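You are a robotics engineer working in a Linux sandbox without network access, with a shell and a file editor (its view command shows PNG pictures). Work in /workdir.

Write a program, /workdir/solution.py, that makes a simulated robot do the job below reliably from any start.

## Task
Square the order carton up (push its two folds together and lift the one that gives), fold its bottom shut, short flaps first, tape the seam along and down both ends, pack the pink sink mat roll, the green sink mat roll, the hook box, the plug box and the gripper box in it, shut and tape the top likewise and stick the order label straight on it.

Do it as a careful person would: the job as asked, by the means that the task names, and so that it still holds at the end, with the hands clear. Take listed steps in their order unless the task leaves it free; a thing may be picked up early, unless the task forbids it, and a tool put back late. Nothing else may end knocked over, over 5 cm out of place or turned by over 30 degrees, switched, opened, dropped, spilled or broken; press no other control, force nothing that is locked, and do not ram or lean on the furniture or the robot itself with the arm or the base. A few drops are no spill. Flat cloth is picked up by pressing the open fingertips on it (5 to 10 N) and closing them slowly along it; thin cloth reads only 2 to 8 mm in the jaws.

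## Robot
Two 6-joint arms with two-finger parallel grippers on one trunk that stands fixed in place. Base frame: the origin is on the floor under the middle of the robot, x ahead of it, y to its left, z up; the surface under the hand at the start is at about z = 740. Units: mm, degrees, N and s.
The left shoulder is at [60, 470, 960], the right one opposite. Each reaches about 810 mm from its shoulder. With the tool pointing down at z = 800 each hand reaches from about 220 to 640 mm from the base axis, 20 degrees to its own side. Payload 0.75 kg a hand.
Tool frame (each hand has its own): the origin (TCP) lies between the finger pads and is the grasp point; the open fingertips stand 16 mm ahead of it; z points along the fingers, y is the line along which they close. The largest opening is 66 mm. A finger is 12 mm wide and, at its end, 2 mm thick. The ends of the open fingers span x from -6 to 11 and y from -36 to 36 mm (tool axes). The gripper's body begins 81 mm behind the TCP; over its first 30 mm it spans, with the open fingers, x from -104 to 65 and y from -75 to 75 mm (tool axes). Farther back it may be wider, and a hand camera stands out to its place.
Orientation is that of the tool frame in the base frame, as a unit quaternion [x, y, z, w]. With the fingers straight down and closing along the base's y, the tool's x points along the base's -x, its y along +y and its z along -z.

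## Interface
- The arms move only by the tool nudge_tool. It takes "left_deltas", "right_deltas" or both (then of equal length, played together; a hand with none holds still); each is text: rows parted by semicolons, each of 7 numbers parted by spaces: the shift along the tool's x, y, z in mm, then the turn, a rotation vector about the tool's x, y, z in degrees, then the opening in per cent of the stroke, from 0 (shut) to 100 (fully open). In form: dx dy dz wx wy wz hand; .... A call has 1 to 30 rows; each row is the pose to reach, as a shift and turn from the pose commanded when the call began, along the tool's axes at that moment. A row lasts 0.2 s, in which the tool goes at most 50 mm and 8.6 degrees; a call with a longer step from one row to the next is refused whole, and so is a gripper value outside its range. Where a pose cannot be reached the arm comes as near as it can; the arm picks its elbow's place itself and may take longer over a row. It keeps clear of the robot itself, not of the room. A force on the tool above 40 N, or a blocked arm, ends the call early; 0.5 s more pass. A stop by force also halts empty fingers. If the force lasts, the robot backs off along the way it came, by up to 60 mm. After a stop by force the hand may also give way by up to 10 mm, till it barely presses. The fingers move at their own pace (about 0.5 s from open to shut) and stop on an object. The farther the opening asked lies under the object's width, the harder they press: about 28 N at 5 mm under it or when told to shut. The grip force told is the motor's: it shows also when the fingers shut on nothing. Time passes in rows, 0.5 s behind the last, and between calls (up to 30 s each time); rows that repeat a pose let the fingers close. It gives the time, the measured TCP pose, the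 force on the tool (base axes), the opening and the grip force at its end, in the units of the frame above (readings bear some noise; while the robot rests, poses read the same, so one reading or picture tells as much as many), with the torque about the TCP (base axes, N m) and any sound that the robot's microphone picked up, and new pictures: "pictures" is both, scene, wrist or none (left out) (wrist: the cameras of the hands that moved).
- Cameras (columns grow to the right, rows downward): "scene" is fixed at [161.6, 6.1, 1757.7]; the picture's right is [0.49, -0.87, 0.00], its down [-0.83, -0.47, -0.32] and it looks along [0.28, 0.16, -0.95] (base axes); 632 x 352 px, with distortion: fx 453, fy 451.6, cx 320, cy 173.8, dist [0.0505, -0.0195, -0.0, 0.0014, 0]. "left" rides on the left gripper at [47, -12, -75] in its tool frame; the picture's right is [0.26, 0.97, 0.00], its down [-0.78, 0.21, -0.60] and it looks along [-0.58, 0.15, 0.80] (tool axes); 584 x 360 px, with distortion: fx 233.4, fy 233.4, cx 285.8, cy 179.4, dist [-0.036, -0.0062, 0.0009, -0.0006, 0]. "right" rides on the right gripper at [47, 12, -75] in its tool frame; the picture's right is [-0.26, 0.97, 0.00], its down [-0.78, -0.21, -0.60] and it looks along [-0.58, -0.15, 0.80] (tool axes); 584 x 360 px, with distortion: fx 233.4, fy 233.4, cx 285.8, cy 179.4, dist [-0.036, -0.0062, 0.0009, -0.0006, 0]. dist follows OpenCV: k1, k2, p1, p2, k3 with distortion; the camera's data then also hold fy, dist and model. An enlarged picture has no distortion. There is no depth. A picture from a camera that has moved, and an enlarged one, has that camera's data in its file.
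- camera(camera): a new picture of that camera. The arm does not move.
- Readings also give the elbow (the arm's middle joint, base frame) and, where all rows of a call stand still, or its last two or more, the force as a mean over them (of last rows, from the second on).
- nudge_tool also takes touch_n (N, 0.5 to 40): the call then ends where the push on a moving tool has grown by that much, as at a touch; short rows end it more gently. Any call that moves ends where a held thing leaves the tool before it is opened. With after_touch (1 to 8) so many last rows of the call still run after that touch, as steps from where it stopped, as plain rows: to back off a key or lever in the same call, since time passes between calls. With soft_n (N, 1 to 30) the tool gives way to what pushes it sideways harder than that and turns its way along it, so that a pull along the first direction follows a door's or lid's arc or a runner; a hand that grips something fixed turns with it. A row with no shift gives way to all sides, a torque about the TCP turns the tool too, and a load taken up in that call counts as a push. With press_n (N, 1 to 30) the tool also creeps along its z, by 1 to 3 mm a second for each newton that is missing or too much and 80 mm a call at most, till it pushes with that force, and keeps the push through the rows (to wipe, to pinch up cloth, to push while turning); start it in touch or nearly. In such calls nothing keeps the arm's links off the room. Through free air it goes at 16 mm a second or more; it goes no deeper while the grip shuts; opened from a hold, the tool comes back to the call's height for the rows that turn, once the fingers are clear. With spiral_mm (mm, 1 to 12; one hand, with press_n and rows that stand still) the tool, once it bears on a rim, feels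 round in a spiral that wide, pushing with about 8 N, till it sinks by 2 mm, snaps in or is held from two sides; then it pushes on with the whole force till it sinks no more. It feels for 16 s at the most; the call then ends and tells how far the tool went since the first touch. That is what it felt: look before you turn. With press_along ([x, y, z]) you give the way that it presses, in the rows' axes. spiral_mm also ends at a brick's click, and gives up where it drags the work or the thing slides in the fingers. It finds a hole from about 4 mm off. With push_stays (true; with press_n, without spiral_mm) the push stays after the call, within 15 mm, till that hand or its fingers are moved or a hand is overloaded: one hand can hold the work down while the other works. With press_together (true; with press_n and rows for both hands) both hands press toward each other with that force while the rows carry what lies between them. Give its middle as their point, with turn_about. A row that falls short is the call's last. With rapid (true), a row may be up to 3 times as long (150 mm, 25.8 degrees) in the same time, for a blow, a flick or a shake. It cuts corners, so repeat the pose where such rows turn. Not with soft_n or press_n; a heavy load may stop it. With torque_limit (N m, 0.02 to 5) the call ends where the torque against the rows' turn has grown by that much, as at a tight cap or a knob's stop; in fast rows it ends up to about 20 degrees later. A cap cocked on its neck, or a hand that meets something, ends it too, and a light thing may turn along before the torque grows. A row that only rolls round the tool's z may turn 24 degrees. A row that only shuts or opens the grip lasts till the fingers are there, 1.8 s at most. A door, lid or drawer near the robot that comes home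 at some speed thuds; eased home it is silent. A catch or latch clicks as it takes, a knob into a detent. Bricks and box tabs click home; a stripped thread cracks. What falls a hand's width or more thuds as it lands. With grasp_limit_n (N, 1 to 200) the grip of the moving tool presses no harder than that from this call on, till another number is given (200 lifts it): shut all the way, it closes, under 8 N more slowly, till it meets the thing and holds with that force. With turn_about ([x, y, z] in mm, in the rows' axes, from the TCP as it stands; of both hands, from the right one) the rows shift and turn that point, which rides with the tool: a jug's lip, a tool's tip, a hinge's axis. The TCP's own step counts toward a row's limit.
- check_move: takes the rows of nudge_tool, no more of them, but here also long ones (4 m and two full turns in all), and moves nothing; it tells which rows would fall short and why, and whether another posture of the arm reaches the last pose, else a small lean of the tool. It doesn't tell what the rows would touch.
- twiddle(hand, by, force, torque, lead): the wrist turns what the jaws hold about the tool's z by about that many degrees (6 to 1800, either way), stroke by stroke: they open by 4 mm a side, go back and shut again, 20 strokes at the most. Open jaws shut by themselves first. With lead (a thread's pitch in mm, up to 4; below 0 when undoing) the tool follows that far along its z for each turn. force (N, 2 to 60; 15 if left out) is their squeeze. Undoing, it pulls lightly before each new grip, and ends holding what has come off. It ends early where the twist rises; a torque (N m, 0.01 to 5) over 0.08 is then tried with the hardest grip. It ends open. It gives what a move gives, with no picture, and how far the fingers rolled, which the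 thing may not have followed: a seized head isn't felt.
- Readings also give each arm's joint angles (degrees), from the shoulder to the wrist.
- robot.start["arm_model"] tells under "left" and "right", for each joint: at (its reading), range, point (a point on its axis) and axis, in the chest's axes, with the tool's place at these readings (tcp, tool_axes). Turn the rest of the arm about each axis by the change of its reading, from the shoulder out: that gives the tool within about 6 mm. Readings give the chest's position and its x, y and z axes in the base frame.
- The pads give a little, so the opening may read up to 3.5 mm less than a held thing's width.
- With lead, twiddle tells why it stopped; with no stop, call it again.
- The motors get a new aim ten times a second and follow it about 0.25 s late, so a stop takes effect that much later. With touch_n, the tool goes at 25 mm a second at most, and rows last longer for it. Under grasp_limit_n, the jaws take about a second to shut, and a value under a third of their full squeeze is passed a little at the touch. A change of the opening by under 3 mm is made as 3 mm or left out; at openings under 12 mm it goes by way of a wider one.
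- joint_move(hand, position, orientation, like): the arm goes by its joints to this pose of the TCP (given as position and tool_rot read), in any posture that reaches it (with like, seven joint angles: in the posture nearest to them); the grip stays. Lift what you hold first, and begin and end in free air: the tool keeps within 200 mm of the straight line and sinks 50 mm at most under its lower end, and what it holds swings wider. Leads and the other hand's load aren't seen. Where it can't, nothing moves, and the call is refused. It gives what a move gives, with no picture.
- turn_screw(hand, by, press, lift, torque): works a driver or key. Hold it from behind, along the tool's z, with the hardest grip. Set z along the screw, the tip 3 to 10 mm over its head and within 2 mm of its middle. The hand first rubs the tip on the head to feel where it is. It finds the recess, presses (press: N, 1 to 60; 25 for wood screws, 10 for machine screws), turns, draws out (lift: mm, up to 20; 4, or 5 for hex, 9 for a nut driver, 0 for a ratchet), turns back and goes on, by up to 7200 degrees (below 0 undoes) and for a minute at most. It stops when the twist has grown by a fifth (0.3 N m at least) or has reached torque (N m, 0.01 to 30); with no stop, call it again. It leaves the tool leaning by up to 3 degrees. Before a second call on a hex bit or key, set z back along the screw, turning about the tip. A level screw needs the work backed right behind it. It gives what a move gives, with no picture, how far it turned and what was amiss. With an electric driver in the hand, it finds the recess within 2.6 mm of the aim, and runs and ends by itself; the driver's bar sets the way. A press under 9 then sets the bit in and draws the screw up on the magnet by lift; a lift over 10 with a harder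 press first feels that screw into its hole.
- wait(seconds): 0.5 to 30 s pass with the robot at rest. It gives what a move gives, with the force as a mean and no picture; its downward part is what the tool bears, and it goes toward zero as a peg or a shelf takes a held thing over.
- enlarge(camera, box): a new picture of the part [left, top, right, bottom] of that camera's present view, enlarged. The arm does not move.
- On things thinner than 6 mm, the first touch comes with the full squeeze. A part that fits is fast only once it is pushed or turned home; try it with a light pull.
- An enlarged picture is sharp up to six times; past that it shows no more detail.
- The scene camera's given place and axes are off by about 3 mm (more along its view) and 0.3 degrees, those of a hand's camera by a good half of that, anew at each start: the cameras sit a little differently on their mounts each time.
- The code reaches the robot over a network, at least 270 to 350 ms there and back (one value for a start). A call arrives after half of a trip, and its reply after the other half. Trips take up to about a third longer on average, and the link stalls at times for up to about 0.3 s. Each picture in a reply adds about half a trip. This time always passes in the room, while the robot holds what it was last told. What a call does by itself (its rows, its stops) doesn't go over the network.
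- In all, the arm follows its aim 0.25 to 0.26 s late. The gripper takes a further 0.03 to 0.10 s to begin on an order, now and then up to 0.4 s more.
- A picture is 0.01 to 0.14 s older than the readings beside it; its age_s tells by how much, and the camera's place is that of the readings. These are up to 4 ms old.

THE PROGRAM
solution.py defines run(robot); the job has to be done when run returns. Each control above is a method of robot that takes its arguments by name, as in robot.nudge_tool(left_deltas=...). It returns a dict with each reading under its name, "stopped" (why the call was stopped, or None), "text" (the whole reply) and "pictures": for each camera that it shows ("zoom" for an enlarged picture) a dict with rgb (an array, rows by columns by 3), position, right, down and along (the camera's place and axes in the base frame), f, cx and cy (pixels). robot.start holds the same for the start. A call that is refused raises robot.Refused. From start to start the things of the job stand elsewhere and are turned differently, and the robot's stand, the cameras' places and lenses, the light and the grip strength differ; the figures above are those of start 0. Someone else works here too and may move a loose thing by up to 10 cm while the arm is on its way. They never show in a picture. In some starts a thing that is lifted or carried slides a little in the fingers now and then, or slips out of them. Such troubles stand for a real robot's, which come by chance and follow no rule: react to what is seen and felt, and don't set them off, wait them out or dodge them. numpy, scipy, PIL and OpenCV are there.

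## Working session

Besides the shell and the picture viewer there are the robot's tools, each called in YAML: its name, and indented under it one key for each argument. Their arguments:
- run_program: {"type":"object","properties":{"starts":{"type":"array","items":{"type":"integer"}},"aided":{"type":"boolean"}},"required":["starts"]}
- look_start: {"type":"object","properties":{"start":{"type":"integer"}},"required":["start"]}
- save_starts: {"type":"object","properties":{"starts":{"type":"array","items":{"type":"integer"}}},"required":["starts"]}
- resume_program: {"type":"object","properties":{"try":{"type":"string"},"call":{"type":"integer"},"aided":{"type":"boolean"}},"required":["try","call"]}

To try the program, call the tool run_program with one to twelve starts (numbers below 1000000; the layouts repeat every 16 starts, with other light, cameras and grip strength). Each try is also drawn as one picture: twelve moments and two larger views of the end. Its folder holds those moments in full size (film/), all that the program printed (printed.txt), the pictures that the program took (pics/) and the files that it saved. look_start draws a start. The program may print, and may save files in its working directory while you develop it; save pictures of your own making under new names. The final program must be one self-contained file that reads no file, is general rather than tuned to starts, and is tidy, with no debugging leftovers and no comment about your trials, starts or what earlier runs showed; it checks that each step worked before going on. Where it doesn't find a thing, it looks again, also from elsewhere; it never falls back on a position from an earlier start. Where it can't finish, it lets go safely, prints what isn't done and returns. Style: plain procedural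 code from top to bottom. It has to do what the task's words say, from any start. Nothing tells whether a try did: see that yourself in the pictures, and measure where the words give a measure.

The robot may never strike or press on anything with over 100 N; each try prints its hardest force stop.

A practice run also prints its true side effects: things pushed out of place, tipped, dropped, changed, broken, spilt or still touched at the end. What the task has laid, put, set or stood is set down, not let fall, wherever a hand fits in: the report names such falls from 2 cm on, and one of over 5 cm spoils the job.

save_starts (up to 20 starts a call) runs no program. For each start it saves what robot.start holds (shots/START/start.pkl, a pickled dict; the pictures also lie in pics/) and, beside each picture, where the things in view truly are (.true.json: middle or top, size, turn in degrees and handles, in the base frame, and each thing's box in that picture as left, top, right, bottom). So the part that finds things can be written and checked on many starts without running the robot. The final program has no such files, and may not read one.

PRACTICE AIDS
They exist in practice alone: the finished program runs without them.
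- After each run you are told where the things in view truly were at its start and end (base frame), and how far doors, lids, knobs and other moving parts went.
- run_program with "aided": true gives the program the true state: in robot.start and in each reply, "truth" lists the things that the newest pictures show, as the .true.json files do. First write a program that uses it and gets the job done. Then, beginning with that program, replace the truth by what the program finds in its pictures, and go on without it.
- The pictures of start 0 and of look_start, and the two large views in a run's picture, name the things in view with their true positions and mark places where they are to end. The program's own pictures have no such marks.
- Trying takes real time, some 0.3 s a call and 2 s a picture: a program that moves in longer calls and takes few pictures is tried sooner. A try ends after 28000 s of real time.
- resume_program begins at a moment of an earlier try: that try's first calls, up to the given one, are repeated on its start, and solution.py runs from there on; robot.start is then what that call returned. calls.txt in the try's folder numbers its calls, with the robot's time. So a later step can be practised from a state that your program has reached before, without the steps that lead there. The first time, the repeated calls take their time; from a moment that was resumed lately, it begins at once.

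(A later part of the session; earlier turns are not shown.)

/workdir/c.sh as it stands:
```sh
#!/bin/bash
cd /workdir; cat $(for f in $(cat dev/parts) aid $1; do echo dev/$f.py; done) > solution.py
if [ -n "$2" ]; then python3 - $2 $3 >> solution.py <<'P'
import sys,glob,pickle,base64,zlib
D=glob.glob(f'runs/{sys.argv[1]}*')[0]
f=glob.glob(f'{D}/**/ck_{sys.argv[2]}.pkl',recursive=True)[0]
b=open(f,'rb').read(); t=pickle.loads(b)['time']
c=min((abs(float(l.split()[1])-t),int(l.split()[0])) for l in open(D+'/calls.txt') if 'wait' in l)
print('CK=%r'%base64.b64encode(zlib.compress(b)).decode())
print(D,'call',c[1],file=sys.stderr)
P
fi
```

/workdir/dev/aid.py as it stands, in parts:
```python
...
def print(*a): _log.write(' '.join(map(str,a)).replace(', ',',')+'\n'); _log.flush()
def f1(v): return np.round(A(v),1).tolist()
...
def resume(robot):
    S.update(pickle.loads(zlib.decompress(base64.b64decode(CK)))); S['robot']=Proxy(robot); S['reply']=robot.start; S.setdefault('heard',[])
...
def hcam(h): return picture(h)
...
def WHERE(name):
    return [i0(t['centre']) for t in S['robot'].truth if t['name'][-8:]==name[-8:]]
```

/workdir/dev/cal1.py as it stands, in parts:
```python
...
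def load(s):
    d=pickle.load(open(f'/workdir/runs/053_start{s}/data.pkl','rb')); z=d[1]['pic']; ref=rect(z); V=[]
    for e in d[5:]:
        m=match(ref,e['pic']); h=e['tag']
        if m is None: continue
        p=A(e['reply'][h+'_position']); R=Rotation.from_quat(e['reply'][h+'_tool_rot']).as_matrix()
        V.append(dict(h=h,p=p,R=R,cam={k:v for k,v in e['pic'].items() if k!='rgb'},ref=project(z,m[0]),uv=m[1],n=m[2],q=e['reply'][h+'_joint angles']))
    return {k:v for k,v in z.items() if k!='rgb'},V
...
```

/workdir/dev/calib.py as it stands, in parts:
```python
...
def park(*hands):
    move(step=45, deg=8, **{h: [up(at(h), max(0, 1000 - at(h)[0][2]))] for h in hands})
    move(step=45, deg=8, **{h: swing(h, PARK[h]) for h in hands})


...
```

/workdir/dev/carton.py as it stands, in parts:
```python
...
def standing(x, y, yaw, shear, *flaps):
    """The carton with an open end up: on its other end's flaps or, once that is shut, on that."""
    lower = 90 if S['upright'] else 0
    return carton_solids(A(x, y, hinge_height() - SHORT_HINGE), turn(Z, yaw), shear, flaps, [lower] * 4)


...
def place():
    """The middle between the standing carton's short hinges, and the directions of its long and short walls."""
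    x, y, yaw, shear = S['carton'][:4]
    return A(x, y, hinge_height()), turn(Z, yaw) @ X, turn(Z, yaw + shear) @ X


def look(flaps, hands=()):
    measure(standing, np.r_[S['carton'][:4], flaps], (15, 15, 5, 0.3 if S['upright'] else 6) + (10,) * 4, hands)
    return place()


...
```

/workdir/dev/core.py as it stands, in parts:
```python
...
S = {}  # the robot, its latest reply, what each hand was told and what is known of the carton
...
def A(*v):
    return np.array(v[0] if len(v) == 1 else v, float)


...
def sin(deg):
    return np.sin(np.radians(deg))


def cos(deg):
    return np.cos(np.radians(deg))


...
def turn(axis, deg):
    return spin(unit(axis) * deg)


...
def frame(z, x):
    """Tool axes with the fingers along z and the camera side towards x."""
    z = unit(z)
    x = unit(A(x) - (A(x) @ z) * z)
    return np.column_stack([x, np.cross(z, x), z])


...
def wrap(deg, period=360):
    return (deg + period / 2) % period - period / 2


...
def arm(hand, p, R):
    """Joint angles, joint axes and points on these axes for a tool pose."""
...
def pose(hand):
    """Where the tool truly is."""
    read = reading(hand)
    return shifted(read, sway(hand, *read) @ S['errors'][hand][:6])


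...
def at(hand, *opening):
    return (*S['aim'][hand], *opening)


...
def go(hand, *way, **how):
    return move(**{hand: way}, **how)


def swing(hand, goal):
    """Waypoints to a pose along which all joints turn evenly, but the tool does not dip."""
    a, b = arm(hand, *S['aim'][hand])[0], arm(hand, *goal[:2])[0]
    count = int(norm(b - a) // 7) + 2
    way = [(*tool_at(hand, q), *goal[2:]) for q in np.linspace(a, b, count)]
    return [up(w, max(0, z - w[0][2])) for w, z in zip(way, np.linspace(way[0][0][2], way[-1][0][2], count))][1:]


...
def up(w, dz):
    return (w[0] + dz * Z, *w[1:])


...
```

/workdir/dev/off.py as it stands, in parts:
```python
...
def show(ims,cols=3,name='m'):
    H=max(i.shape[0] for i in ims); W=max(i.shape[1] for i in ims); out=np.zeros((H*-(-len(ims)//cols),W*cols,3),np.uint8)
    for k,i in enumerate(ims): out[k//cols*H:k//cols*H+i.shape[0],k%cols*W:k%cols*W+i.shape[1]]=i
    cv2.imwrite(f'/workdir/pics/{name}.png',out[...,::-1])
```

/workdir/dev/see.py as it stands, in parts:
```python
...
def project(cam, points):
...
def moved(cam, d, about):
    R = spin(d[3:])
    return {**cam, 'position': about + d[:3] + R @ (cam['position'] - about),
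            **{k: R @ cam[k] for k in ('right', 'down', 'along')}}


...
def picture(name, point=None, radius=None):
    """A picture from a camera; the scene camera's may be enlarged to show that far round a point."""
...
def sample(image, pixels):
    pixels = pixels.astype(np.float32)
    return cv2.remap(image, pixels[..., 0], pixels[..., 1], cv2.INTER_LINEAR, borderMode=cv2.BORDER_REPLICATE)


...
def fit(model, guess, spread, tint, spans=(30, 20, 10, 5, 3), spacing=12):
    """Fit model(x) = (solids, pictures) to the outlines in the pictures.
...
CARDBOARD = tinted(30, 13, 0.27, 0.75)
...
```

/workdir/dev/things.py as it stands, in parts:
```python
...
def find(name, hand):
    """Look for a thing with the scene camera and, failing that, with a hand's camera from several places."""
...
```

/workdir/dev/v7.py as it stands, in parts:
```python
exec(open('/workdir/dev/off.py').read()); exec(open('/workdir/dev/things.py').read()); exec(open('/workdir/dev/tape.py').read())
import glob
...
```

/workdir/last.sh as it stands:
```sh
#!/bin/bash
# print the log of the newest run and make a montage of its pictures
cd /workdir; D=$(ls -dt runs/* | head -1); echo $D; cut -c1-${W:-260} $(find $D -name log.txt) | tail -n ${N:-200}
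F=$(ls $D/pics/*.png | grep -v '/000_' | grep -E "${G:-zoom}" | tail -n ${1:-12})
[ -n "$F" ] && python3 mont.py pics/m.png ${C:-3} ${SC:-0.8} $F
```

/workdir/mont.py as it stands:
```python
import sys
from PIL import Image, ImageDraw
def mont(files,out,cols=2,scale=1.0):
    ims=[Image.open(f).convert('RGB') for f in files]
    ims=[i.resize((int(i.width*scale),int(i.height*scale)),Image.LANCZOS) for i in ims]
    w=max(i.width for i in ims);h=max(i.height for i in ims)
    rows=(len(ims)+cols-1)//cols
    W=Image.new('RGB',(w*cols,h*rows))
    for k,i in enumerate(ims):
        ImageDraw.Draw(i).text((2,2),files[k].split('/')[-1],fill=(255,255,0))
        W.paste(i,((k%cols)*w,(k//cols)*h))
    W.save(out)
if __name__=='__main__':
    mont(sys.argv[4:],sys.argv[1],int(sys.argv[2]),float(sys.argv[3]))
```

resume_program:
  try: "071_start1"
  call: 492
  aided: true

```text
start 1: the program ran to its end; ended at 1235 s after 162 calls; force stops 0; side effects: none; picture: runs/072_start1/film.png
truly, at the start (base frame, mm): sink mat roll middle [464.0, 300.0, 760.0], turned -169.0 degrees; order carton inside top [351.0, 92.0, 828.0], turned -93.0 degrees; sink mat roll middle [426.0, 419.0, 760.0], turned 2.0 degrees; hook box middle [350.0, -241.0, 757.0], turned -23.0 degrees; plug box middle [447.0, -239.0, 757.0], turned -1.0 degrees; gripper box middle [533.0, -231.0, 755.0], turned 5.0 degrees; order label middle [645.0, 316.0, 815.0], turned -77.0 degrees; order carton back bottom flap middle [294.0, -75.0, 752.0], turned to 0.0 degrees (shut 90.0, open 0.0); order carton back wall middle [388.0, -80.0, 752.0], turned to 178.0 degrees (shut 90.0, open 0.0); order carton back top flap middle [482.0, -84.0, 752.0], turned to 0.0 degrees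 (shut 90.0, open 0.0); order carton left bottom flap middle [308.0, 129.0, 749.0], turned to 0.0 degrees (shut 90.0, open 0.0); order carton front bottom flap middle [302.0, 94.0, 742.0], turned to 0.0 degrees (shut 90.0, open 0.0); order carton left wall middle [397.0, 125.0, 749.0], turned to 2.0 degrees (shut 90.0, open 0.0); order carton front top flap middle [490.0, 86.0, 742.0], turned to 0.0 degrees (shut 90.0, open 0.0); order carton left top flap middle [487.0, 121.0, 749.0], turned to 0.0 degrees (shut 90.0, open 0.0); red tape gun middle [454.0, -369.0, 769.0], turned -5.0 degrees
truly, at the end (base frame, mm): order carton middle [411.0, 78.0, 792.0], turned -5.0 degrees; hook box middle [467.0, -9.0, 765.0], turned 178.0 degrees; plug box middle [399.0, 0.0, 761.0], turned -4.0 degrees; order label middle [645.0, 316.0, 815.0], turned -77.0 degrees; door lever middle [139.0, 672.0, 1021.0], turned to -0.0 degrees (shut 0.0, open 40.0); stock tape roll middle [430.0, 530.0, 764.0], turned -90.0 degrees; red tape gun middle [461.0, -362.0, 769.0], turned -8.0 degrees
truly, parts that move: order carton back bottom flap turns from 90 (shut) to 0 (open) degrees: 0 at the start, 0 to 90.1 on the way, 90 at the end; order carton back wall turns from 90 (shut) to 0 (open) degrees: 178 at the start, 90 to 178 on the way, 90 at the end; order carton back top flap turns from 90 (shut) to 0 (open) degrees: 0 at the start, -106.5 to 90.3 on the way, 90.2 at the end; order carton left bottom flap turns from 90 (shut) to 0 (open) degrees: 0 at the start, 0 to 89.8 on the way, 89.7 at the end; order carton front bottom flap turns from 90 (shut) to 0 (open) degrees: 0 at the start, 0 to 90.1 on the way, 90 at the end; order carton left wall turns from 90 (shut) to 0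 (open) degrees: 2 at the start, 2 to 90 on the way, 90 at the end; order carton front top flap turns from 90 (shut) to 0 (open) degrees: 0 at the start, -107.2 to 90.3 on the way, 90.3 at the end; order carton left top flap turns from 90 (shut) to 0 (open) degrees: 0 at the start, -0.6 to 123.7 on the way, 90 at the end
```

```bash
cd /workdir && W=210 ./last.sh 2>&1 | grep -v -E '^(left_|recog|note hover)' | sed 's/BB=90 //; s/FB=90 //; s/LB=90 //; s/RB=90 //; s/sh=90 //' | tail -n +9
```

```text
  look standing [410,-10,-2,90,0,0,-50,-50] -> [407.3,-10.7,-2.4,90.0] [0,1,-54,-56] [[150,172]] ||  in[406,-11,748],-2
MISS right [  0.  -5. -16.  -1.  -0.  -0.] [-6. -4. -1.] time_s: 975.2
pinch t=981 |l p[286,3,900] m[0,-1,0] u[0,0,0] F[0,1,0] w2 |r p[517,-33,898] m[2,0,-1] u[0,0,0] F[8,6,1] w3 || BT=-56 RT=11 in[406,-11,748],-3
p45 t=984 |l p[326,-1,885] m[-3,-4,3] u[0,0,0] F[-8,8,0] w3 |r p[516,-33,898] m[1,0,-1] u[0,0,0] F[7,5,0] w3 || BT=-56 FT=-56 LT=41 RT=11 in[405,-12,748],-2
fold 45 t=988 |l p[365,1,893] m[-3,-6,1] u[3,6,-1] F[-1,1,1] w66 |r p[516,-34,898] m[1,-1,-1] u[0,0,0] F[7,4,1] w3 || BT=-56 FT=-56 LT=44 RT=11 in[405,-12,748],-2
fold 75 t=989 |l p[378,-1,876] m[-5,-5,6] u[8,11,-7] F[2,-8,2] w66 |r p[516,-34,898] m[1,0,-1] u[0,0,0] F[7,4,0] w3 || BT=-56 FT=-56 LT=72 RT=11 in[405,-12,748],-2
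fold 105 t=991 |l p[391,6,843] m[8,2,3] u[0,9,-10] F[1,-1,5] w66 |r p[516,-34,898] m[1,-1,-1] u[0,0,0] F[6,4,0] w3 || FT=-56 LT=104 RT=11 in[405,-12,748],-2
fold 122 t=993 |l p[382,8,820] m[6,3,-1] u[-6,5,-9] F[1,0,4] w66 |r p[516,-34,898] m[1,-1,-1] u[0,0,0] F[6,4,0] w3 || LT=124 RT=11 in[405,-12,748],-2
p45 t=1005 |l p[274,-5,838] m[-2,-2,0] u[0,0,0] F[-2,5,0] w66 |r p[495,-33,889] m[3,-1,0] u[0,0,0] F[5,2,1] w3 || BT=-56 LT=66 RT=34 in[405,-12,748],-2
fold 45 t=1008 |l p[273,-6,838] m[-3,-3,0] u[0,0,0] F[-2,4,2] w66 |r p[464,-47,895] m[16,-8,5] u[-13,6,-4] F[-1,-6,3] w66 || BT=-56 LT=66 RT=29 in[405,-15,748],-4
fold 75 t=1010 |l p[273,-6,838] m[-3,-3,0] u[0,0,0] F[-3,4,1] w66 |r p[431,-36,870] m[0,1,1] u[-13,5,-4] F[-2,-7,2] w66 || BT=-56 LT=66 RT=78 in[404,-13,748],-3
fold 105 t=1012 |l p[273,-6,838] m[-3,-4,0] u[0,0,0] F[-3,4,0] w66 |r p[426,-31,837] m[-5,5,-1] u[-8,0,-3] F[0,-2,4] w66 || BT=-56 LT=66 RT=109 in[404,-13,748],-3
fold 122 t=1013 |l p[273,-7,838] m[-3,-4,0] u[0,0,0] F[-3,3,1] w66 |r p[433,-31,819] m[-5,5,-1] u[-3,-5,-2] F[-6,-5,3] w66 || LT=66 RT=124 in[404,-13,748],-3
  look standing [407,-11,-2,90,66,66,-50,-50] -> [406.1,-13.4,-3.1,90.0] [66,66,-54,-53] [[87,108]] || BT=-56 FT=-56 LT=66 RT=66 in[404,-13,748],-3
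hold t=1022 |l p[273,-7,838] m[-2,-4,0] u[0,0,0] F[-2,2,1] w66 |r p[485,-38,849] m[2,5,6] u[-2,-5,-6] F[1,0,6] w0 || BT=-56 LT=66 RT=104 in[404,-13,748],-3
near t=1030 |l p[386,45,841] m[-1,-1,4] u[1,1,-4] F[0,0,4] w66 |r p[485,-39,848] m[2,4,5] u[-2,-5,-6] F[1,0,4] w0 || FT=-56 LT=106 RT=105 in[404,-13,748],-3
wedge t=1032 |l p[406,43,836] m[-3,-2,1] u[3,2,-4] F[-6,6,1] w66 |r p[485,-39,848] m[2,4,4] u[-2,-5,-6] F[0,0,4] w0 || FT=-56 LT=105 RT=106 in[404,-13,748],-3
free t=1036 |l p[407,43,836] m[-2,-2,1] u[3,2,-4] F[-5,5,2] w66 |r p[439,-214,924] m[-2,1,-8] u[0,0,0] F[5,1,-2] w0 || BT=-56 FT=-56 LT=105 RT=97 in[404,-13,748],-3
  look standing [406,-13,-3,90,100,100,-50,-50] -> [406.2,-13.6,-3.2,90.0] [100,100,-54,-53] [[100,102]] || BT=-56 FT=-56 LT=105 RT=97 in[404,-13,748],-3
pinch t=1046 |l p[405,41,835] m[-4,-4,1] u[3,2,-4] F[-5,3,2] w66 |r p[296,-130,891] m[-2,-4,-3] u[0,0,0] F[1,1,-5] w2 || BT=-32 FT=-56 LT=105 RT=96 in[403,-18,748],-4
right 0 t=1049 |l p[406,40,834] m[-4,-5,-1] u[3,2,-4] F[0,-2,3] w66 |r p[298,-100,901] m[-1,-6,-2] u[1,6,2] F[-1,-5,-1] w3 || FT=-56 LT=106 RT=97 in[404,-19,748],-4
right 36 t=1052 |l p[410,44,834] m[1,-1,-1] u[3,2,-4] F[0,-1,2] w65 |r p[303,-60,893] m[2,-1,1] u[-1,6,1] F[-1,-8,0] w2 || BT=35 FT=-56 LT=105 RT=97 in[407,-16,749],-4
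right 55 t=1054 |l p[410,44,834] m[1,-1,-1] u[3,2,-4] F[0,0,2] w65 |r p[304,-46,880] m[2,-1,2] u[-3,7,-2] F[-2,-12,2] w3 || BT=53 FT=-56 LT=105 RT=97 in[407,-15,749],-4
left -50 t=1061 |l p[435,120,886] m[1,-1,2] u[0,0,0] F[-2,3,2] w66 |r p[301,-42,880] m[-1,4,3] u[-3,7,-2] F[-1,-8,1] w3 || BT=52 FT=-56 LT=88 RT=87 in[404,-10,749],-4
left -20 t=1065 |l p[424,80,925] m[1,6,-4] u[-1,-6,4] F[-4,6,-3] w66 |r p[301,-42,880] m[-1,4,2] u[-3,7,-2] F[0,-7,-1] w3 || BT=52 FT=-23 LT=88 RT=87 in[404,-9,749],-4
left 10 t=1067 |l p[426,43,937] m[4,1,4] u[-4,-7,0] F[-2,8,0] w66 |r p[302,-42,879] m[0,4,2] u[-3,7,-2] F[-1,-5,0] w3 || BT=52 FT=14 LT=88 RT=87 in[405,-10,748],-5
left 45 t=1069 |l p[423,10,918] m[3,2,2] u[-7,-9,-1] F[-3,9,2] w66 |r p[302,-41,879] m[-1,4,2] u[-3,7,-2] F[0,-7,-1] w3 || BT=52 FT=49 LT=88 RT=87 in[405,-10,748],-5
65 t=1071 |l p[422,-11,898] m[3,-3,8] u[-10,-7,-9] F[-2,10,3] w66 |r p[302,-40,875] m[-1,3,1] u[-2,4,-3] F[-1,-4,1] w3 || BT=56 FT=62 LT=88 RT=88 in[405,-11,748],-5
down t=1079 |l p[417,-22,875] m[4,-8,16] u[-14,1,-25] F[-1,7,11] w66 |r p[265,-193,949] m[1,-2,-2] u[0,0,0] F[0,5,-2] w17 || BT=76 FT=82 LT=89 RT=89 in[405,-11,748],-5
down t=1080 |l p[414,-19,865] m[0,-5,6] u[-14,6,-31] F[6,-8,15] w66 |r p[265,-193,949] m[1,-2,-2] u[0,0,0] F[0,4,-2] w17 || BT=90 FT=90 LT=90 RT=90 in[403,-9,748],-5
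down t=1081 |l p[413,-19,865] m[0,-5,6] u[-14,10,-37] F[6,-6,18] w66 |r p[265,-194,949] m[1,-3,-2] u[0,0,0] F[0,5,-1] w17 || BT=90 FT=90 LT=90 RT=90 in[403,-9,748],-5
  look standing [406,-14,-3,90,90,90,90,90] -> [404.6,-10.2,-5.2,90.0] [90,90,90,90] [[38,38]] || BT=90 FT=90 LT=90 RT=90 in[403,-9,748],-5
gun t=1105 |l p[413,-18,864] m[0,-4,6] u[-14,10,-37] F[6,-7,18] w65 |r p[408,-377,765] m[1,0,0] u[0,0,0] F[-3,-1,3] w22 || BT=90 FT=90 LT=90 RT=90 sh=90
gun up t=1118 |l p[413,-18,864] m[0,-4,6] u[-14,10,-37] F[6,-7,18] w65 |r p[570,-300,1095] m[-3,-4,7] u[0,0,0] F[-8,0,-4] w22 || BT=90 FT=90 LT=90 RT=90 sh=90
note seat [-3.0,-1.8,1.5,2.3] [[43,82],[116,144]] handle[43.2,-1.5,-6.5] centre[-50.1,14.5,-1.0]
roll 140 -36 0 [-3,-2,-10] [3,1,10] tz-0.48/0.19 q4=98 t=1129 |r p[561,-21,992] m[-1,1,-10] u[0,0,0] F[11,6,-6] w22 || BT=90 FT=90 LT=90 RT=90 sh=90
roll 134 -36 2.0 [-2,-2,-3] [-2,4,13] tz-0.16/-0.50 q4=97 t=1130 |r p[560,-21,999] m[1,-1,-13] u[0,0,0] F[8,2,-8] w22 || BT=90 FT=90 LT=90 RT=90 sh=90
   >> heard: rip
roll 134 -36 4 [-16,6,3] [-8,-1,10] tz-0.05/-0.72 q4=98 t=1132 |r p[549,-13,1004] m[-5,5,-11] u[0,0,0] F[9,3,-8] w23 || BT=90 FT=90 LT=90 RT=90 sh=90
roll 134 -36 4 [-24,3,3] [-8,-3,7] tz-0.11/-0.67 q4=99 t=1133 |r p[542,-16,1004] m[-6,6,-8] u[0,0,0] F[14,6,-7] w23 || BT=90 FT=90 LT=90 RT=90 sh=90
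roll 134 -26 4 [-25,-1,-3] [-8,-2,10] tz0.04/-0.68 q4=98 t=1134 |r p[541,-18,1008] m[-7,6,-11] u[0,0,0] F[12,5,-8] w23 || BT=90 FT=90 LT=90 RT=90 sh=90
roll 134 -16 4 [-25,0,-1] [-8,-3,10] tz-0.26/-0.51 q4=97 t=1136 |r p[543,-17,1020] m[-5,6,-11] u[0,0,0] F[3,-1,-9] w23 || BT=90 FT=90 LT=90 RT=90 sh=90
   >> heard: rip
roll 134 -6 4 [-25,-1,0] [-8,-1,10] tz-0.23/-0.38 q4=96 t=1137 |r p[542,-18,1031] m[-6,6,-11] u[0,0,0] F[6,2,-7] w23 || BT=90 FT=90 LT=90 RT=90 sh=90
roll 138 2 0 [2,-5,-2] [-2,5,2] tz-0.18/0.06 q4=95 t=1138 |r p[561,-26,1039] m[1,-4,-2] u[0,0,0] F[-9,-5,-4] w22 || BT=90 FT=90 LT=90 RT=90 sh=90
roll 137 16 0 [-3,-1,-11] [2,5,13] tz-0.56/0.11 q4=94 t=1140 |r p[558,-19,1043] m[1,-2,-13] u[0,0,0] F[1,-1,-8] w22 || BT=90 FT=90 LT=90 RT=90 sh=90
roll 128 22 0 [2,0,2] [0,6,11] tz-0.39/0.09 q4=93 t=1141 |r p[554,-18,1062] m[2,-3,-11] u[0,0,0] F[6,4,-7] w22 || BT=90 FT=90 LT=90 RT=90 sh=90
roll 112 20 0 [-3,2,0] [2,3,10] tz-0.46/0.14 q4=96 t=1143 |r p[534,-14,1058] m[0,-1,-11] u[0,0,0] F[10,6,-6] w22 || BT=90 FT=90 LT=90 RT=90 sh=90
   >> heard: rip
roll 110 14 7 [2,1,2] [0,3,2] tz-0.11/0.20 q4=94 t=1145 |r p[550,-17,1052] m[-1,0,-8] u[0,0,0] F[-8,-4,2] w22 || BT=90 FT=90 LT=90 RT=90 sh=90
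roll 94 14 7 [7,-2,2] [-7,5,2] tz-0.19/0.18 q4=97 t=1146 |r p[538,-21,1052] m[5,-5,0] u[0,0,0] F[8,4,5] w22 || BT=90 FT=90 LT=90 RT=90 sh=90
   >> heard: rip
roll 76 14 7 [0,0,2] [-7,5,2] tz-0.13/0.18 q4=101 t=1148 |r p[512,-17,1052] m[5,-5,0] u[0,0,0] F[7,4,5] w22 || BT=90 FT=90 LT=90 RT=90 sh=90
hold t=1157 |l p[423,63,857] m[1,-1,1] u[0,0,0] F[1,4,17] w0 |r p[511,-17,1052] m[3,-4,0] u[0,0,0] F[5,2,3] w22 || BT=90 FT=90 LT=90 RT=90 sh=90
   >> heard: rip
roll 40 14 6 [-4,1,2] [-4,3,2] tz-0.17/0.23 q4=105 t=1159 |r p[474,-14,1052] m[2,-4,0] u[0,0,0] F[6,3,3] w22 || BT=90 FT=90 LT=90 RT=90 sh=90
   >> heard: rip
roll 0 14 6 [0,0,2] [-4,4,2] tz-0.06/0.11 q4=112 t=1161 |r p[421,-11,1054] m[2,-5,0] u[0,0,0] F[6,3,4] w22 || BT=90 FT=90 LT=90 RT=90 sh=90
   >> heard: rip,rip
roll -40 14 6 [-2,1,1] [-2,3,1] tz0.02/-0.15 q4=122 t=1163 |r p[348,-2,1053] m[3,-3,-1] u[0,0,0] F[5,4,4] w22 || BT=90 FT=90 LT=90 RT=90 sh=90
   >> heard: rip
roll -80 14 6 [-2,0,-2] [-1,2,-2] tz0.28/-0.55 q4=142 t=1166 |r p[259,5,1040] m[2,-3,-3] u[0,0,0] F[3,3,4] w22 || BT=90 FT=90 LT=90 RT=90 sh=90
   >> heard: rip
roll -105 14 6 [-2,-1,-9] [1,2,-8] tz0.36/-0.64 q4=157 t=1168 |r p[200,10,1017] m[3,-3,-5] u[0,0,0] F[1,2,5] w22 || BT=90 FT=90 LT=90 RT=90 sh=90
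roll -116 14 6 [-3,1,-21] [4,1,-8] tz0.43/-0.74 q4=165 t=1170 |r p[172,15,994] m[0,-1,-10] u[0,0,0] F[1,0,5] w23 || BT=90 FT=90 LT=90 RT=90 sh=90
roll -130 14 0 [3,7,-2] [0,-6,2] tz-0.09/0.39 q4=166 t=1173 |r p[137,22,989] m[-3,1,-5] u[0,0,0] F[0,3,-6] w22 || BT=90 FT=90 LT=90 RT=90 sh=90
roll -144 8 0 [2,-4,-6] [-1,-1,8] tz-0.13/0.42 q4=165 t=1175 |r p[109,16,964] m[1,0,-9] u[0,0,0] F[1,5,-8] w22 || BT=90 FT=90 LT=90 RT=90 sh=90
roll -144 -4 0 [0,2,1] [-1,-3,7] tz-0.09/0.40 q4=162 t=1177 |r p[98,20,946] m[1,1,-8] u[0,0,0] F[0,-5,-3] w22 || BT=90 FT=90 LT=90 RT=90 sh=90
   >> heard: rip
roll -135 -8 5 [3,7,13] [2,-11,-6] tz0.21/0.31 q4=159 t=1178 |r p[107,20,949] m[0,4,-1] u[0,0,0] F[-8,1,4] w22 || BT=90 FT=90 LT=90 RT=90 sh=90
roll -135 -16 5 [1,12,16] [0,-14,-14] tz0.65/-0.26 q4=158 t=1180 |r p[102,16,938] m[-8,7,9] u[0,0,0] F[-11,2,8] w22 || BT=90 FT=90 LT=90 RT=90 sh=90
roll -135 -24 5 [-5,9,9] [-6,-14,-13] tz0.79/-0.52 q4=159 t=1181 |r p[95,12,921] m[-13,6,8] u[0,0,0] F[-11,2,7] w23 || BT=90 FT=90 LT=90 RT=90 sh=90
roll -135 -31 5 [-8,9,6] [-9,-14,-13] tz0.75/-0.70 q4=161 t=1182 |r p[92,12,911] m[-10,6,5] u[0,0,0] F[-8,2,6] w24 || BT=90 FT=90 LT=90 RT=90 sh=90
roll -135 -37 5 [-10,6,3] [-9,-15,-12] tz0.74/-0.73 q4=162 t=1184 |r p[90,11,903] m[-9,6,2] u[0,0,0] F[-8,1,6] w24 || BT=90 FT=90 LT=90 RT=90 sh=90
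   >> heard: rip
roll -148 -30 0 [2,3,-10] [-2,-2,10] tz-0.01/0.25 q4=162 t=1186 |r p[101,23,915] m[2,1,-10] u[0,0,0] F[0,-1,-10] w22 || BT=90 FT=90 LT=90 RT=90 sh=90
roll -170 10 0 [-4,-2,-1] [2,-1,11] tz-0.03/0.25 q4=146 t=1189 |r p[118,36,1008] m[-2,0,-11] u[0,0,0] F[-1,0,-8] w22 || BT=90 FT=90 LT=90 RT=90 sh=90
roll -170 45 0 [1,-5,-1] [1,4,12] tz-0.17/0.21 q4=108 t=1192 |r p[169,44,1066] m[1,-3,-12] u[0,0,0] F[0,-1,-8] w22 || BT=90 FT=90 LT=90 RT=90 sh=90
roll -180 70 0 [0,0,3] [1,5,9] tz0.05/0.17 q4=89 t=1194 |r p[189,53,1103] m[-1,-4,-9] u[0,0,0] F[-3,-6,-5] w22 || BT=90 FT=90 LT=90 RT=90 sh=90
   >> heard: snap
gun down t=1225 |l p[246,455,1112] m[-4,5,-8] u[0,0,0] F[2,-2,1] w66 |r p[405,-370,767] m[0,5,0] u[0,0,0] F[-4,-2,0] w22 || BT=90 FT=90 LT=90 RT=90 sh=90
```

```bash
cd /workdir; ls runs/072_start1/pics | grep png | tail -6; ls runs/072_start1/film; python3 mont.py pics/m.png 2 0.9 $(ls runs/072_start1/pics/*zoom.png | tail -3) runs/072_start1/film/11*
```

```text
646_right.png
659_zoom.png
660_left.png
677_zoom.png
689_zoom.png
699_zoom.png
00_635s.png
01_670s.png
02_744s.png
03_785s.png
04_827s.png
05_873s.png
06_970s.png
07_1022s.png
08_1077s.png
09_1083s.png
10_1203s.png
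11_1235s.png
```

View /workdir/pics/m.png

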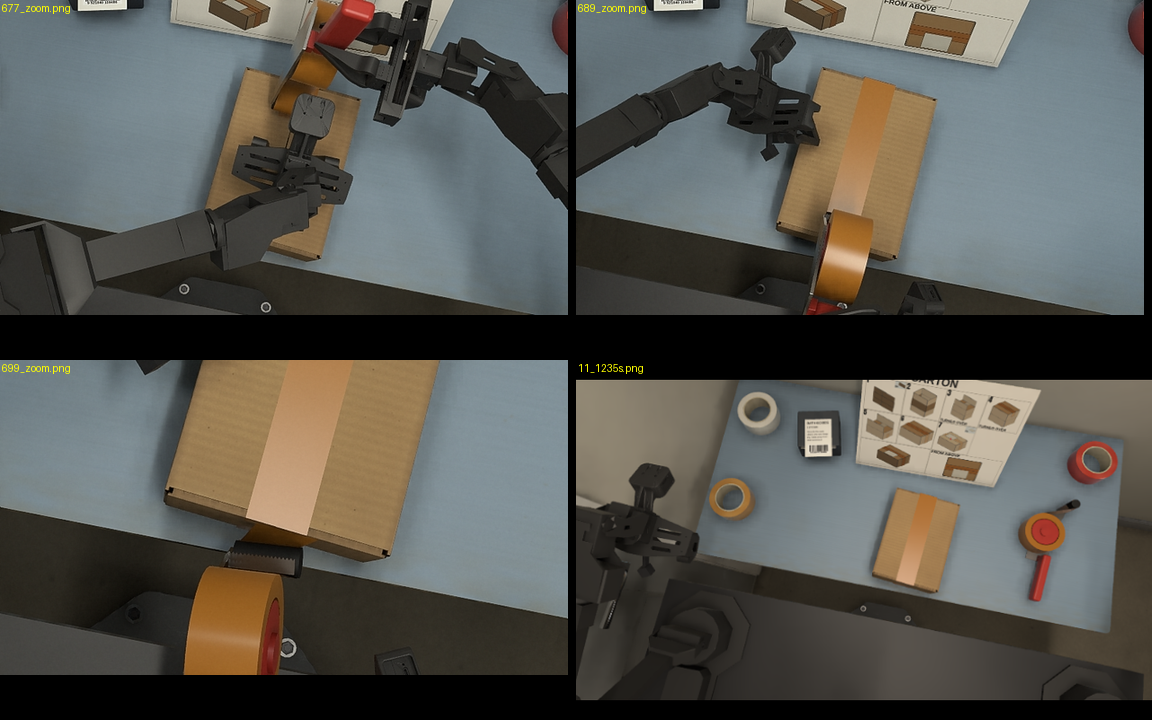

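```bash
cd /workdir && python3 -c "
from PIL import Image
im=Image.open('runs/072_start1/film.png'); print(im.size)
im.crop((0,600,1280,1000)).save('pics/m.png')"; grep -c . runs/072_start1/calls.txt; grep -o 'heard: .*' runs/063*/log.txt | tr '\n' ' '; grep -B1 -E 'roll (-116|-130|-144|-135|-150)' runs/063*/log.txt | cut -c1-30 | tr '\n' ';'
```

```text
(1280, 1000)
654
heard: rip heard: rip heard: rip heard: rip heard: rip heard: rip heard: rip heard: rip heard: rip heard: rip,rip heard: rip heard: rip heard: snap roll -105 14 6 [-1,0,-3] [1,4,;roll -116 14 6 [0,1,-8] [2,2,-;roll -130 14 0 [3,4,3] [-2,-2,;roll -144 8 0 [-1,2,0] [-1,-4,;roll -144 -4 0 [0,0,-1] [0,-4,;   >> heard: rip;roll -135 -8 5 [13,-4,6] [12,-;   >> heard: rip;roll -135 -16 5 [24,1,-1] [12,;roll -135 -24 5 [25,-2,-1] [12;roll -135 -32 5 [25,0,-1] [12,;roll -135 -40 5 [25,1,1] [12,-;roll -150 -34 0 [2,4,2] [-3,-4;
```

View /workdir/pics/m.png

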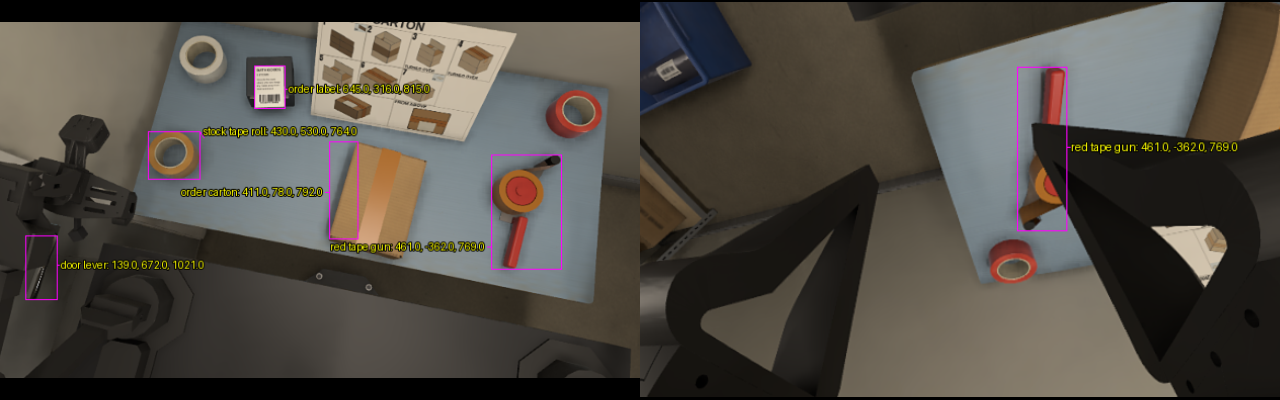

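```bash
cd /workdir && cat > dev/e41.py <<'E'
def run(robot):
    resume(robot)
    C,e,t=look([90]*4)
    S['robot'].enlarge(camera='scene',box=[385,60,475,125])
    # near wall
    go('left',*swing('left',(A(250,120,900),frame(A(0.3,-0.7,-0.65),A(-0.5,0.3,0.8)),100)),fix=1); hcam('left')
    park('left')
    go('right',*swing('right',(A(590,-130,900),frame(A(0.1,0.7,-0.7),A(1,0,0.3)),100)),fix=1); hcam('right')
    park('right')
    L=find('label','left'); print('label',f1(L),WHERE('order label'),[x for x in S['robot'].truth if 'label' in x['name']])
    picture('scene',A(*L[:2],815),80)
    P=A(*L[:2],815); u=turn(Z,wrap(L[2],180))@X
    for pitch,d,side in ((25,110,1),(10,100,-1)):
        R=frame(cos(pitch)*u-sin(pitch)*Z, side*np.cross(Z,u))
        go('left',*swing('left',(P-d*u+(pitch)*Z,R,100)),fix=1); print(f1(arm('left',*pose('left'))[0])); hcam('left')
        go('left',up(at('left'),100))
E
./c.sh e41 072 v
```

```text
runs/072_start1 call 654
```

resume_program:
  try: "072_start1"
  call: 654
  aided: true

```text
start 1: the program ran to its end; ended at 1304 s after 26 calls; force stops 0; side effects: none; picture: runs/073_start1/film.png
truly, at the start (base frame, mm): sink mat roll middle [464.0, 300.0, 760.0], turned -169.0 degrees; order carton inside top [351.0, 92.0, 828.0], turned -93.0 degrees; sink mat roll middle [426.0, 419.0, 760.0], turned 2.0 degrees; hook box middle [350.0, -241.0, 757.0], turned -23.0 degrees; plug box middle [447.0, -239.0, 757.0], turned -1.0 degrees; gripper box middle [533.0, -231.0, 755.0], turned 5.0 degrees; order label middle [645.0, 316.0, 815.0], turned -77.0 degrees; order carton back bottom flap middle [294.0, -75.0, 752.0], turned to 0.0 degrees (shut 90.0, open 0.0); order carton back wall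 middle [388.0, -80.0, 752.0], turned to 178.0 degrees (shut 90.0, open 0.0); order carton back top flap middle [482.0, -84.0, 752.0], turned to 0.0 degrees (shut 90.0, open 0.0); order carton left bottom flap middle [308.0, 129.0, 749.0], turned to 0.0 degrees (shut 90.0, open 0.0); order carton front bottom flap middle [302.0, 94.0, 742.0], turned to 0.0 degrees (shut 90.0, open 0.0); order carton left wall middle [397.0, 125.0, 749.0], turned to 2.0 degrees (shut 90.0, open 0.0); order carton front top flap middle [490.0, 86.0, 742.0], turned to 0.0 degrees (shut 90.0, open 0.0); order carton left top flap middle [487.0, 121.0, 749.0], turned to 0.0 degrees (shut 90.0, open 0.0); red tape gun middle [454.0, -369.0, 769.0], turned -5.0 degrees
truly, at the end (base frame, mm): order carton middle [411.0, 78.0, 792.0], turned -5.0 degrees; order label middle [645.0, 316.0, 815.0], turned -77.0 degrees; label feeder middle [671.0, 321.0, 777.0], turned -77.0 degrees; stock tape roll middle [430.0, 530.0, 764.0], turned -90.0 degrees; order carton front top flap middle [407.0, 35.0, 843.0], turned to 90.3 degrees (shut 90.0, open 0.0); stock tape roll middle [710.0, 520.0, 764.0], turned -90.0 degrees; order carton right top flap middle [481.0, -16.0, 839.0], turned to 90.0 degrees (shut 90.0, open 0.0); leaflet middle [715.0, -6.0, 873.0], turned -90.0 degrees; order carton left top flap middle [324.0, -1.0, 839.0], turned to 90.0 degrees (shut 90.0, open 0.0); order carton back top flap middle [399.0, -52.0, 843.0], turned to 90.2 degrees (shut 90.0, open 0.0); order carton left wall middle [281.0, 3.0, 792.0], turned to 90.0 degrees (shut 90.0, open 0.0); order carton back bottom flap middle [399.0, -52.0, 742.0], turned to 90.0 degrees (shut 90.0, open 0.0); order carton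 back wall middle [395.0, -95.0, 792.0], turned to 90.0 degrees (shut 90.0, open 0.0); red tape gun middle [457.0, -361.0, 769.0], turned -8.0 degrees
truly, parts that move: order carton back bottom flap turns from 90 (shut) to 0 (open) degrees: 0 at the start, 0 to 90.1 on the way, 90 at the end; order carton back wall turns from 90 (shut) to 0 (open) degrees: 178 at the start, 90 to 178 on the way, 90 at the end; order carton back top flap turns from 90 (shut) to 0 (open) degrees: 0 at the start, -106.5 to 90.3 on the way, 90.2 at the end; order carton left bottom flap turns from 90 (shut) to 0 (open) degrees: 0 at the start, 0 to 89.7 on the way, 89.7 at the end; order carton front bottom flap turns from 90 (shut) to 0 (open) degrees: 0 at the start, 0 to 90.1 on the way, 90 at the end; order carton left wall turns from 90 (shut) to 0 (open) degrees: 2 at the start, 2 to 90 on the way, 90 at the end; order carton front top flap turns from 90 (shut) to 0 (open) degrees: 0 at the start, -107.2 to 90.3 on the way, 90.3 at the end; order carton left top flap turns from 90 (shut) to 0 (open) degrees: 0 at the start, -0.6 to 123.7 on the way, 90 at the end
```

```bash
cd /workdir && W=600 G='left|right|zoom' C=3 SC=0.85 ./last.sh 9
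```

```text
runs/073_start1
  look standing [405,-10,-5,90,90,90,90,90] -> [404.6,-8.8,-5.1,90.0] [90,90,90,90] [[89,91]] ||  in[403,-9,748],-5
MISS right [ -6.  -2. -20.   1.   3.  -3.] [-9. -3. -0.] time_s: 1259.3
left_position: [247.1,458.0,1117.1]
left_tool_rot: [0.001,1.0,0.028,0.002]
left_force: [-0.6,-0.4,-1.7]
left_wrist_torque: [-0.04,-0.05,-0.01]
left_gripper_width: 65.8
left_fin
recognise label scene [646.7,314.6,13.0] 84.0 84.0
label [646.7,314.6,13.0] [[645,316,815]] [{'name': 'order label','centre': [645.0,316.0,815.0],'size': [76.0,114.0,0.0],'yaw': -77.0,'tilt': 0,'foot_top_z': [814.0,816.0]}]
[-35.9,44.6,102.9,112.2,47.5,-56.5]
[-36.8,55.1,101.6,124.5,65.6,109.4]
```

View /workdir/pics/m.png

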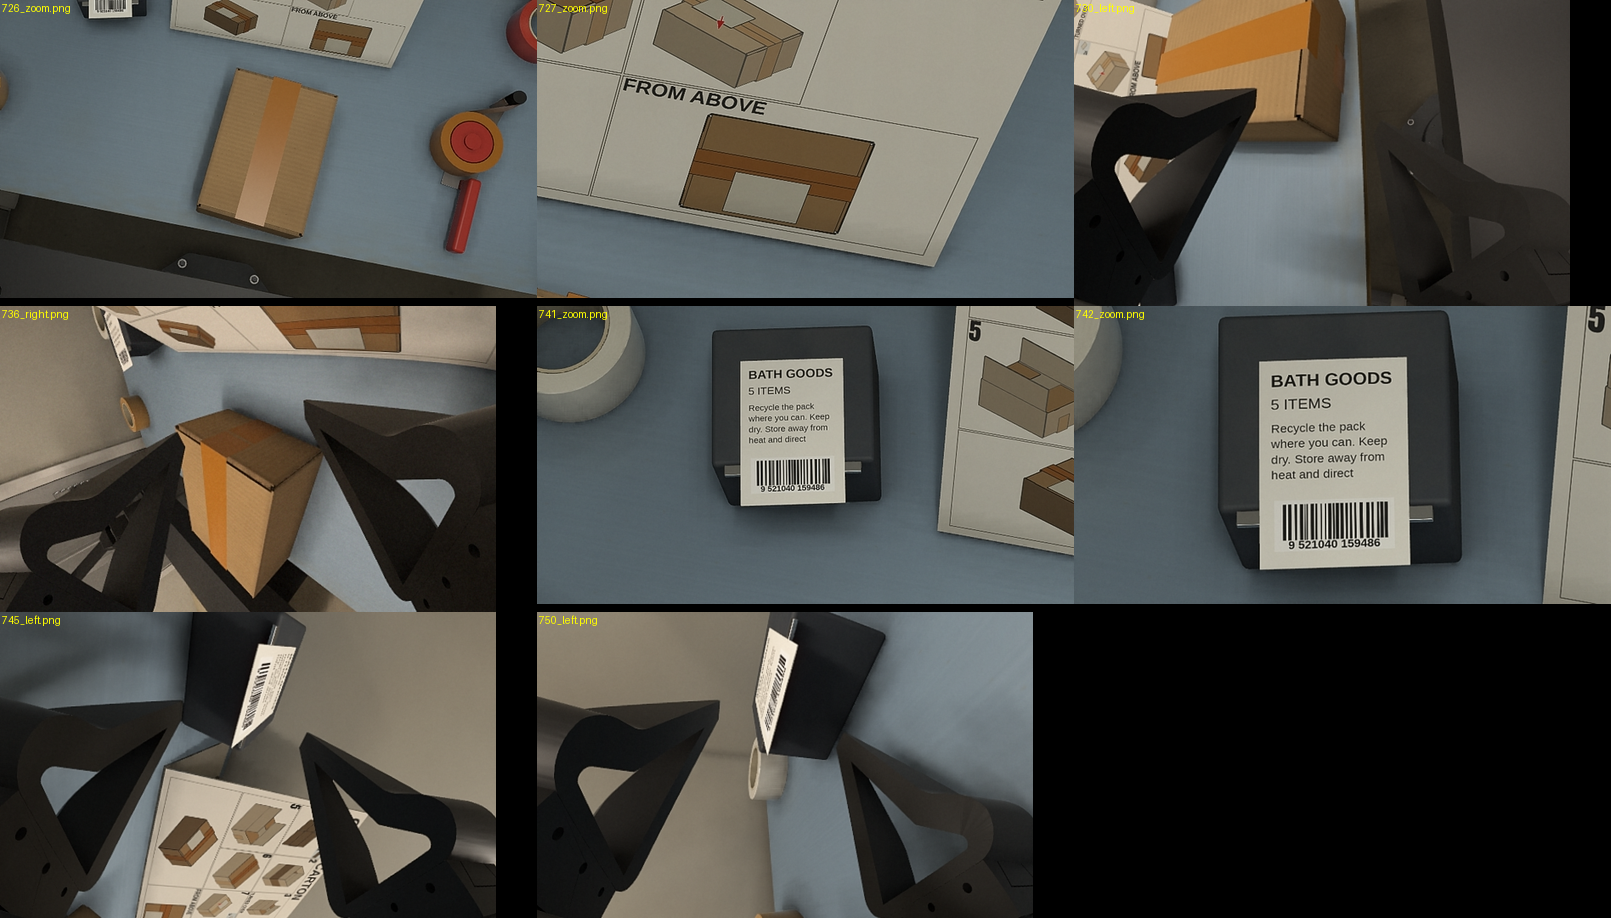

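```bash
cd /workdir && python3 - <<'E'
import cv2,numpy as np
a=cv2.imread('runs/073_start1/pics/730_left.png')[0:180,170:360]
a=cv2.resize(np.clip(a*1.6,0,255).astype(np.uint8),None,fx=2.6,fy=2.6,interpolation=cv2.INTER_CUBIC)
b=cv2.imread('runs/073_start1/pics/727_zoom.png'); print(b.shape)
s=1/0.85
src=np.float32([[711-537,114],[874-537,143],[836-537,234],[680-537,206]])*s
H=cv2.getPerspectiveTransform(src,np.float32([[20,20],[20+494,20],[20+494,20+354],[20,20+354]]))
w=cv2.warpPerspective(b,H,(534,468))
for k in range(0,534,40): cv2.line(w,(k+20,0),(k+20,8),(0,0,255))
cv2.imwrite('pics/m.png',np.hstack([a,w]))
g=w.min(2)>120
ys,xs=np.nonzero(g[30:368,40:500]); print((xs.min()+40-267)/2,(xs.max()+40-267)/2,(ys.min()+30-197)/2,(ys.max()+30-197)/2)
E
```

```text
(351, 632, 3)
-58.0 56.0 7.0 81.5
```

View /workdir/pics/m.png

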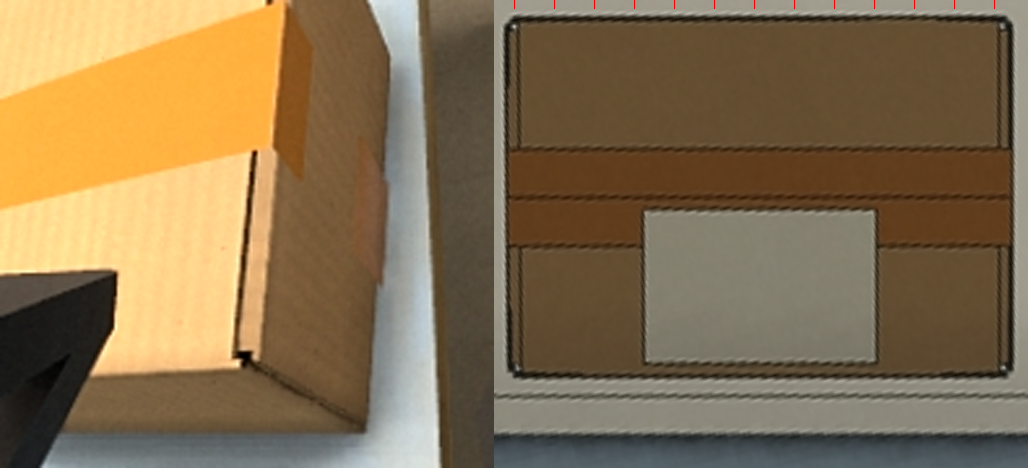

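```bash
cd /workdir && cat dev/off.py | head -30; python3 -c "
import json;print(json.load(open('runs/073_start1/pics/730_left.json')))"
```

```text
import pickle,sys,os,glob,json,time
os.chdir('/tmp')
for f in ('core','see','carton'): exec(compile(open(f'/workdir/dev/{f}.py').read(),f,'exec'))
np.set_printoptions(precision=2,suppress=True,linewidth=200)
S['shoulder']={h:A(60,470*SIDE[h],960) for h in HANDS}
S['errors']={'scene':np.zeros(6),'left':np.zeros(12),'right':np.zeros(12)}
def fake(**p):
    r=S.setdefault('reply',{})
    for h,v in p.items(): r.update({h+'_position':v[0],h+'_tool_rot':Rotation.from_matrix(v[1]).as_quat(),h+'_gripper_width':66})
def draw(cam,solids,sc=1,col=(0,255,0),im=None):
    if im is None: im=cv2.resize(cam['rgb'],None,fx=sc,fy=sc,interpolation=cv2.INTER_CUBIC)
    for u in outline(cam,solids,edge_points(solids,8))[1]: cv2.circle(im,tuple(int(v) for v in ((u+.5)*sc-.5)*16),12,col,-1,cv2.LINE_AA,4)
    return im
def show(ims,cols=3,name='m'):
    H=max(i.shape[0] for i in ims); W=max(i.shape[1] for i in ims); out=np.zeros((H*-(-len(ims)//cols),W*cols,3),np.uint8)
    for k,i in enumerate(ims): out[k//cols*H:k//cols*H+i.shape[0],k%cols*W:k%cols*W+i.shape[1]]=i
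    cv2.imwrite(f'/workdir/pics/{name}.png',out[...,::-1])
{'position': [203.0, 134.1, 978.6], 'right': [-0.8997, 0.0557, -0.4331], 'down': [0.1169, 0.9863, -0.1161], 'along': [0.4207, -0.155, -0.8939], 'f': 233.4, 'cx': 285.8, 'cy': 179.4, 'fy': 233.4, 'dist': [-0.036, -0.0062, 0.0009, -0.0006, 0], 'model': 'radial', 'age_s': 0.113}
```

```bash
cd /workdir && cat > dev/walls.py <<'E'
exec(open('/workdir/dev/off.py').read())
import base64,zlib
def loadcam(f):
    c=json.load(open(f.replace('.png','.json'))); c={k:(A(v) if isinstance(v,list) and k!='dist' else v) for k,v in c.items()}
    c['rgb']=cv2.imread(f)[...,::-1].copy(); c['hiding']=[]; return c
def wallview(f,cart,end,upright=True):
    S['upright']=upright; cam=loadcam(f)
    model=lambda x:(standing(*cart,90,90,90,90,90),[moved(cam,x,cam['position'])])
    x,found=fit(model,np.zeros(6),(8,8,8,3,3,3),CARDBOARD,spans=(30,20,10,5,3),spacing=6); cam=model(x)[1][0]
    S['carton']=A(*cart,90); C,e,t=place()
    y,z=np.meshgrid(np.arange(-100,100,.5),np.arange(15,-115,-.5))
    P=C+6*Z+end*123.6*e+y[...,None]*t+z[...,None]*Z
    im=sample(cam['rgb'],project(cam,P)); im=np.clip(im*(170/np.percentile(im,90)),0,255).astype(np.uint8)
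    for k in range(0,110,10): cv2.line(im,(0,30+2*k),(20 if k%50==0 else 10,30+2*k),(255,0,0))
    print(found); return im
E
python3 - <<'E'
exec(open('/workdir/dev/walls.py').read())
D='/workdir/runs/073_start1/pics/'
show([wallview(D+'730_left.png',(404.6,-8.8,-5.1),-1),wallview(D+'736_right.png',(404.6,-8.8,-5.1),1)],2)
E
```

```text
[[ 71. 127.]]
[[149. 169.]]
```

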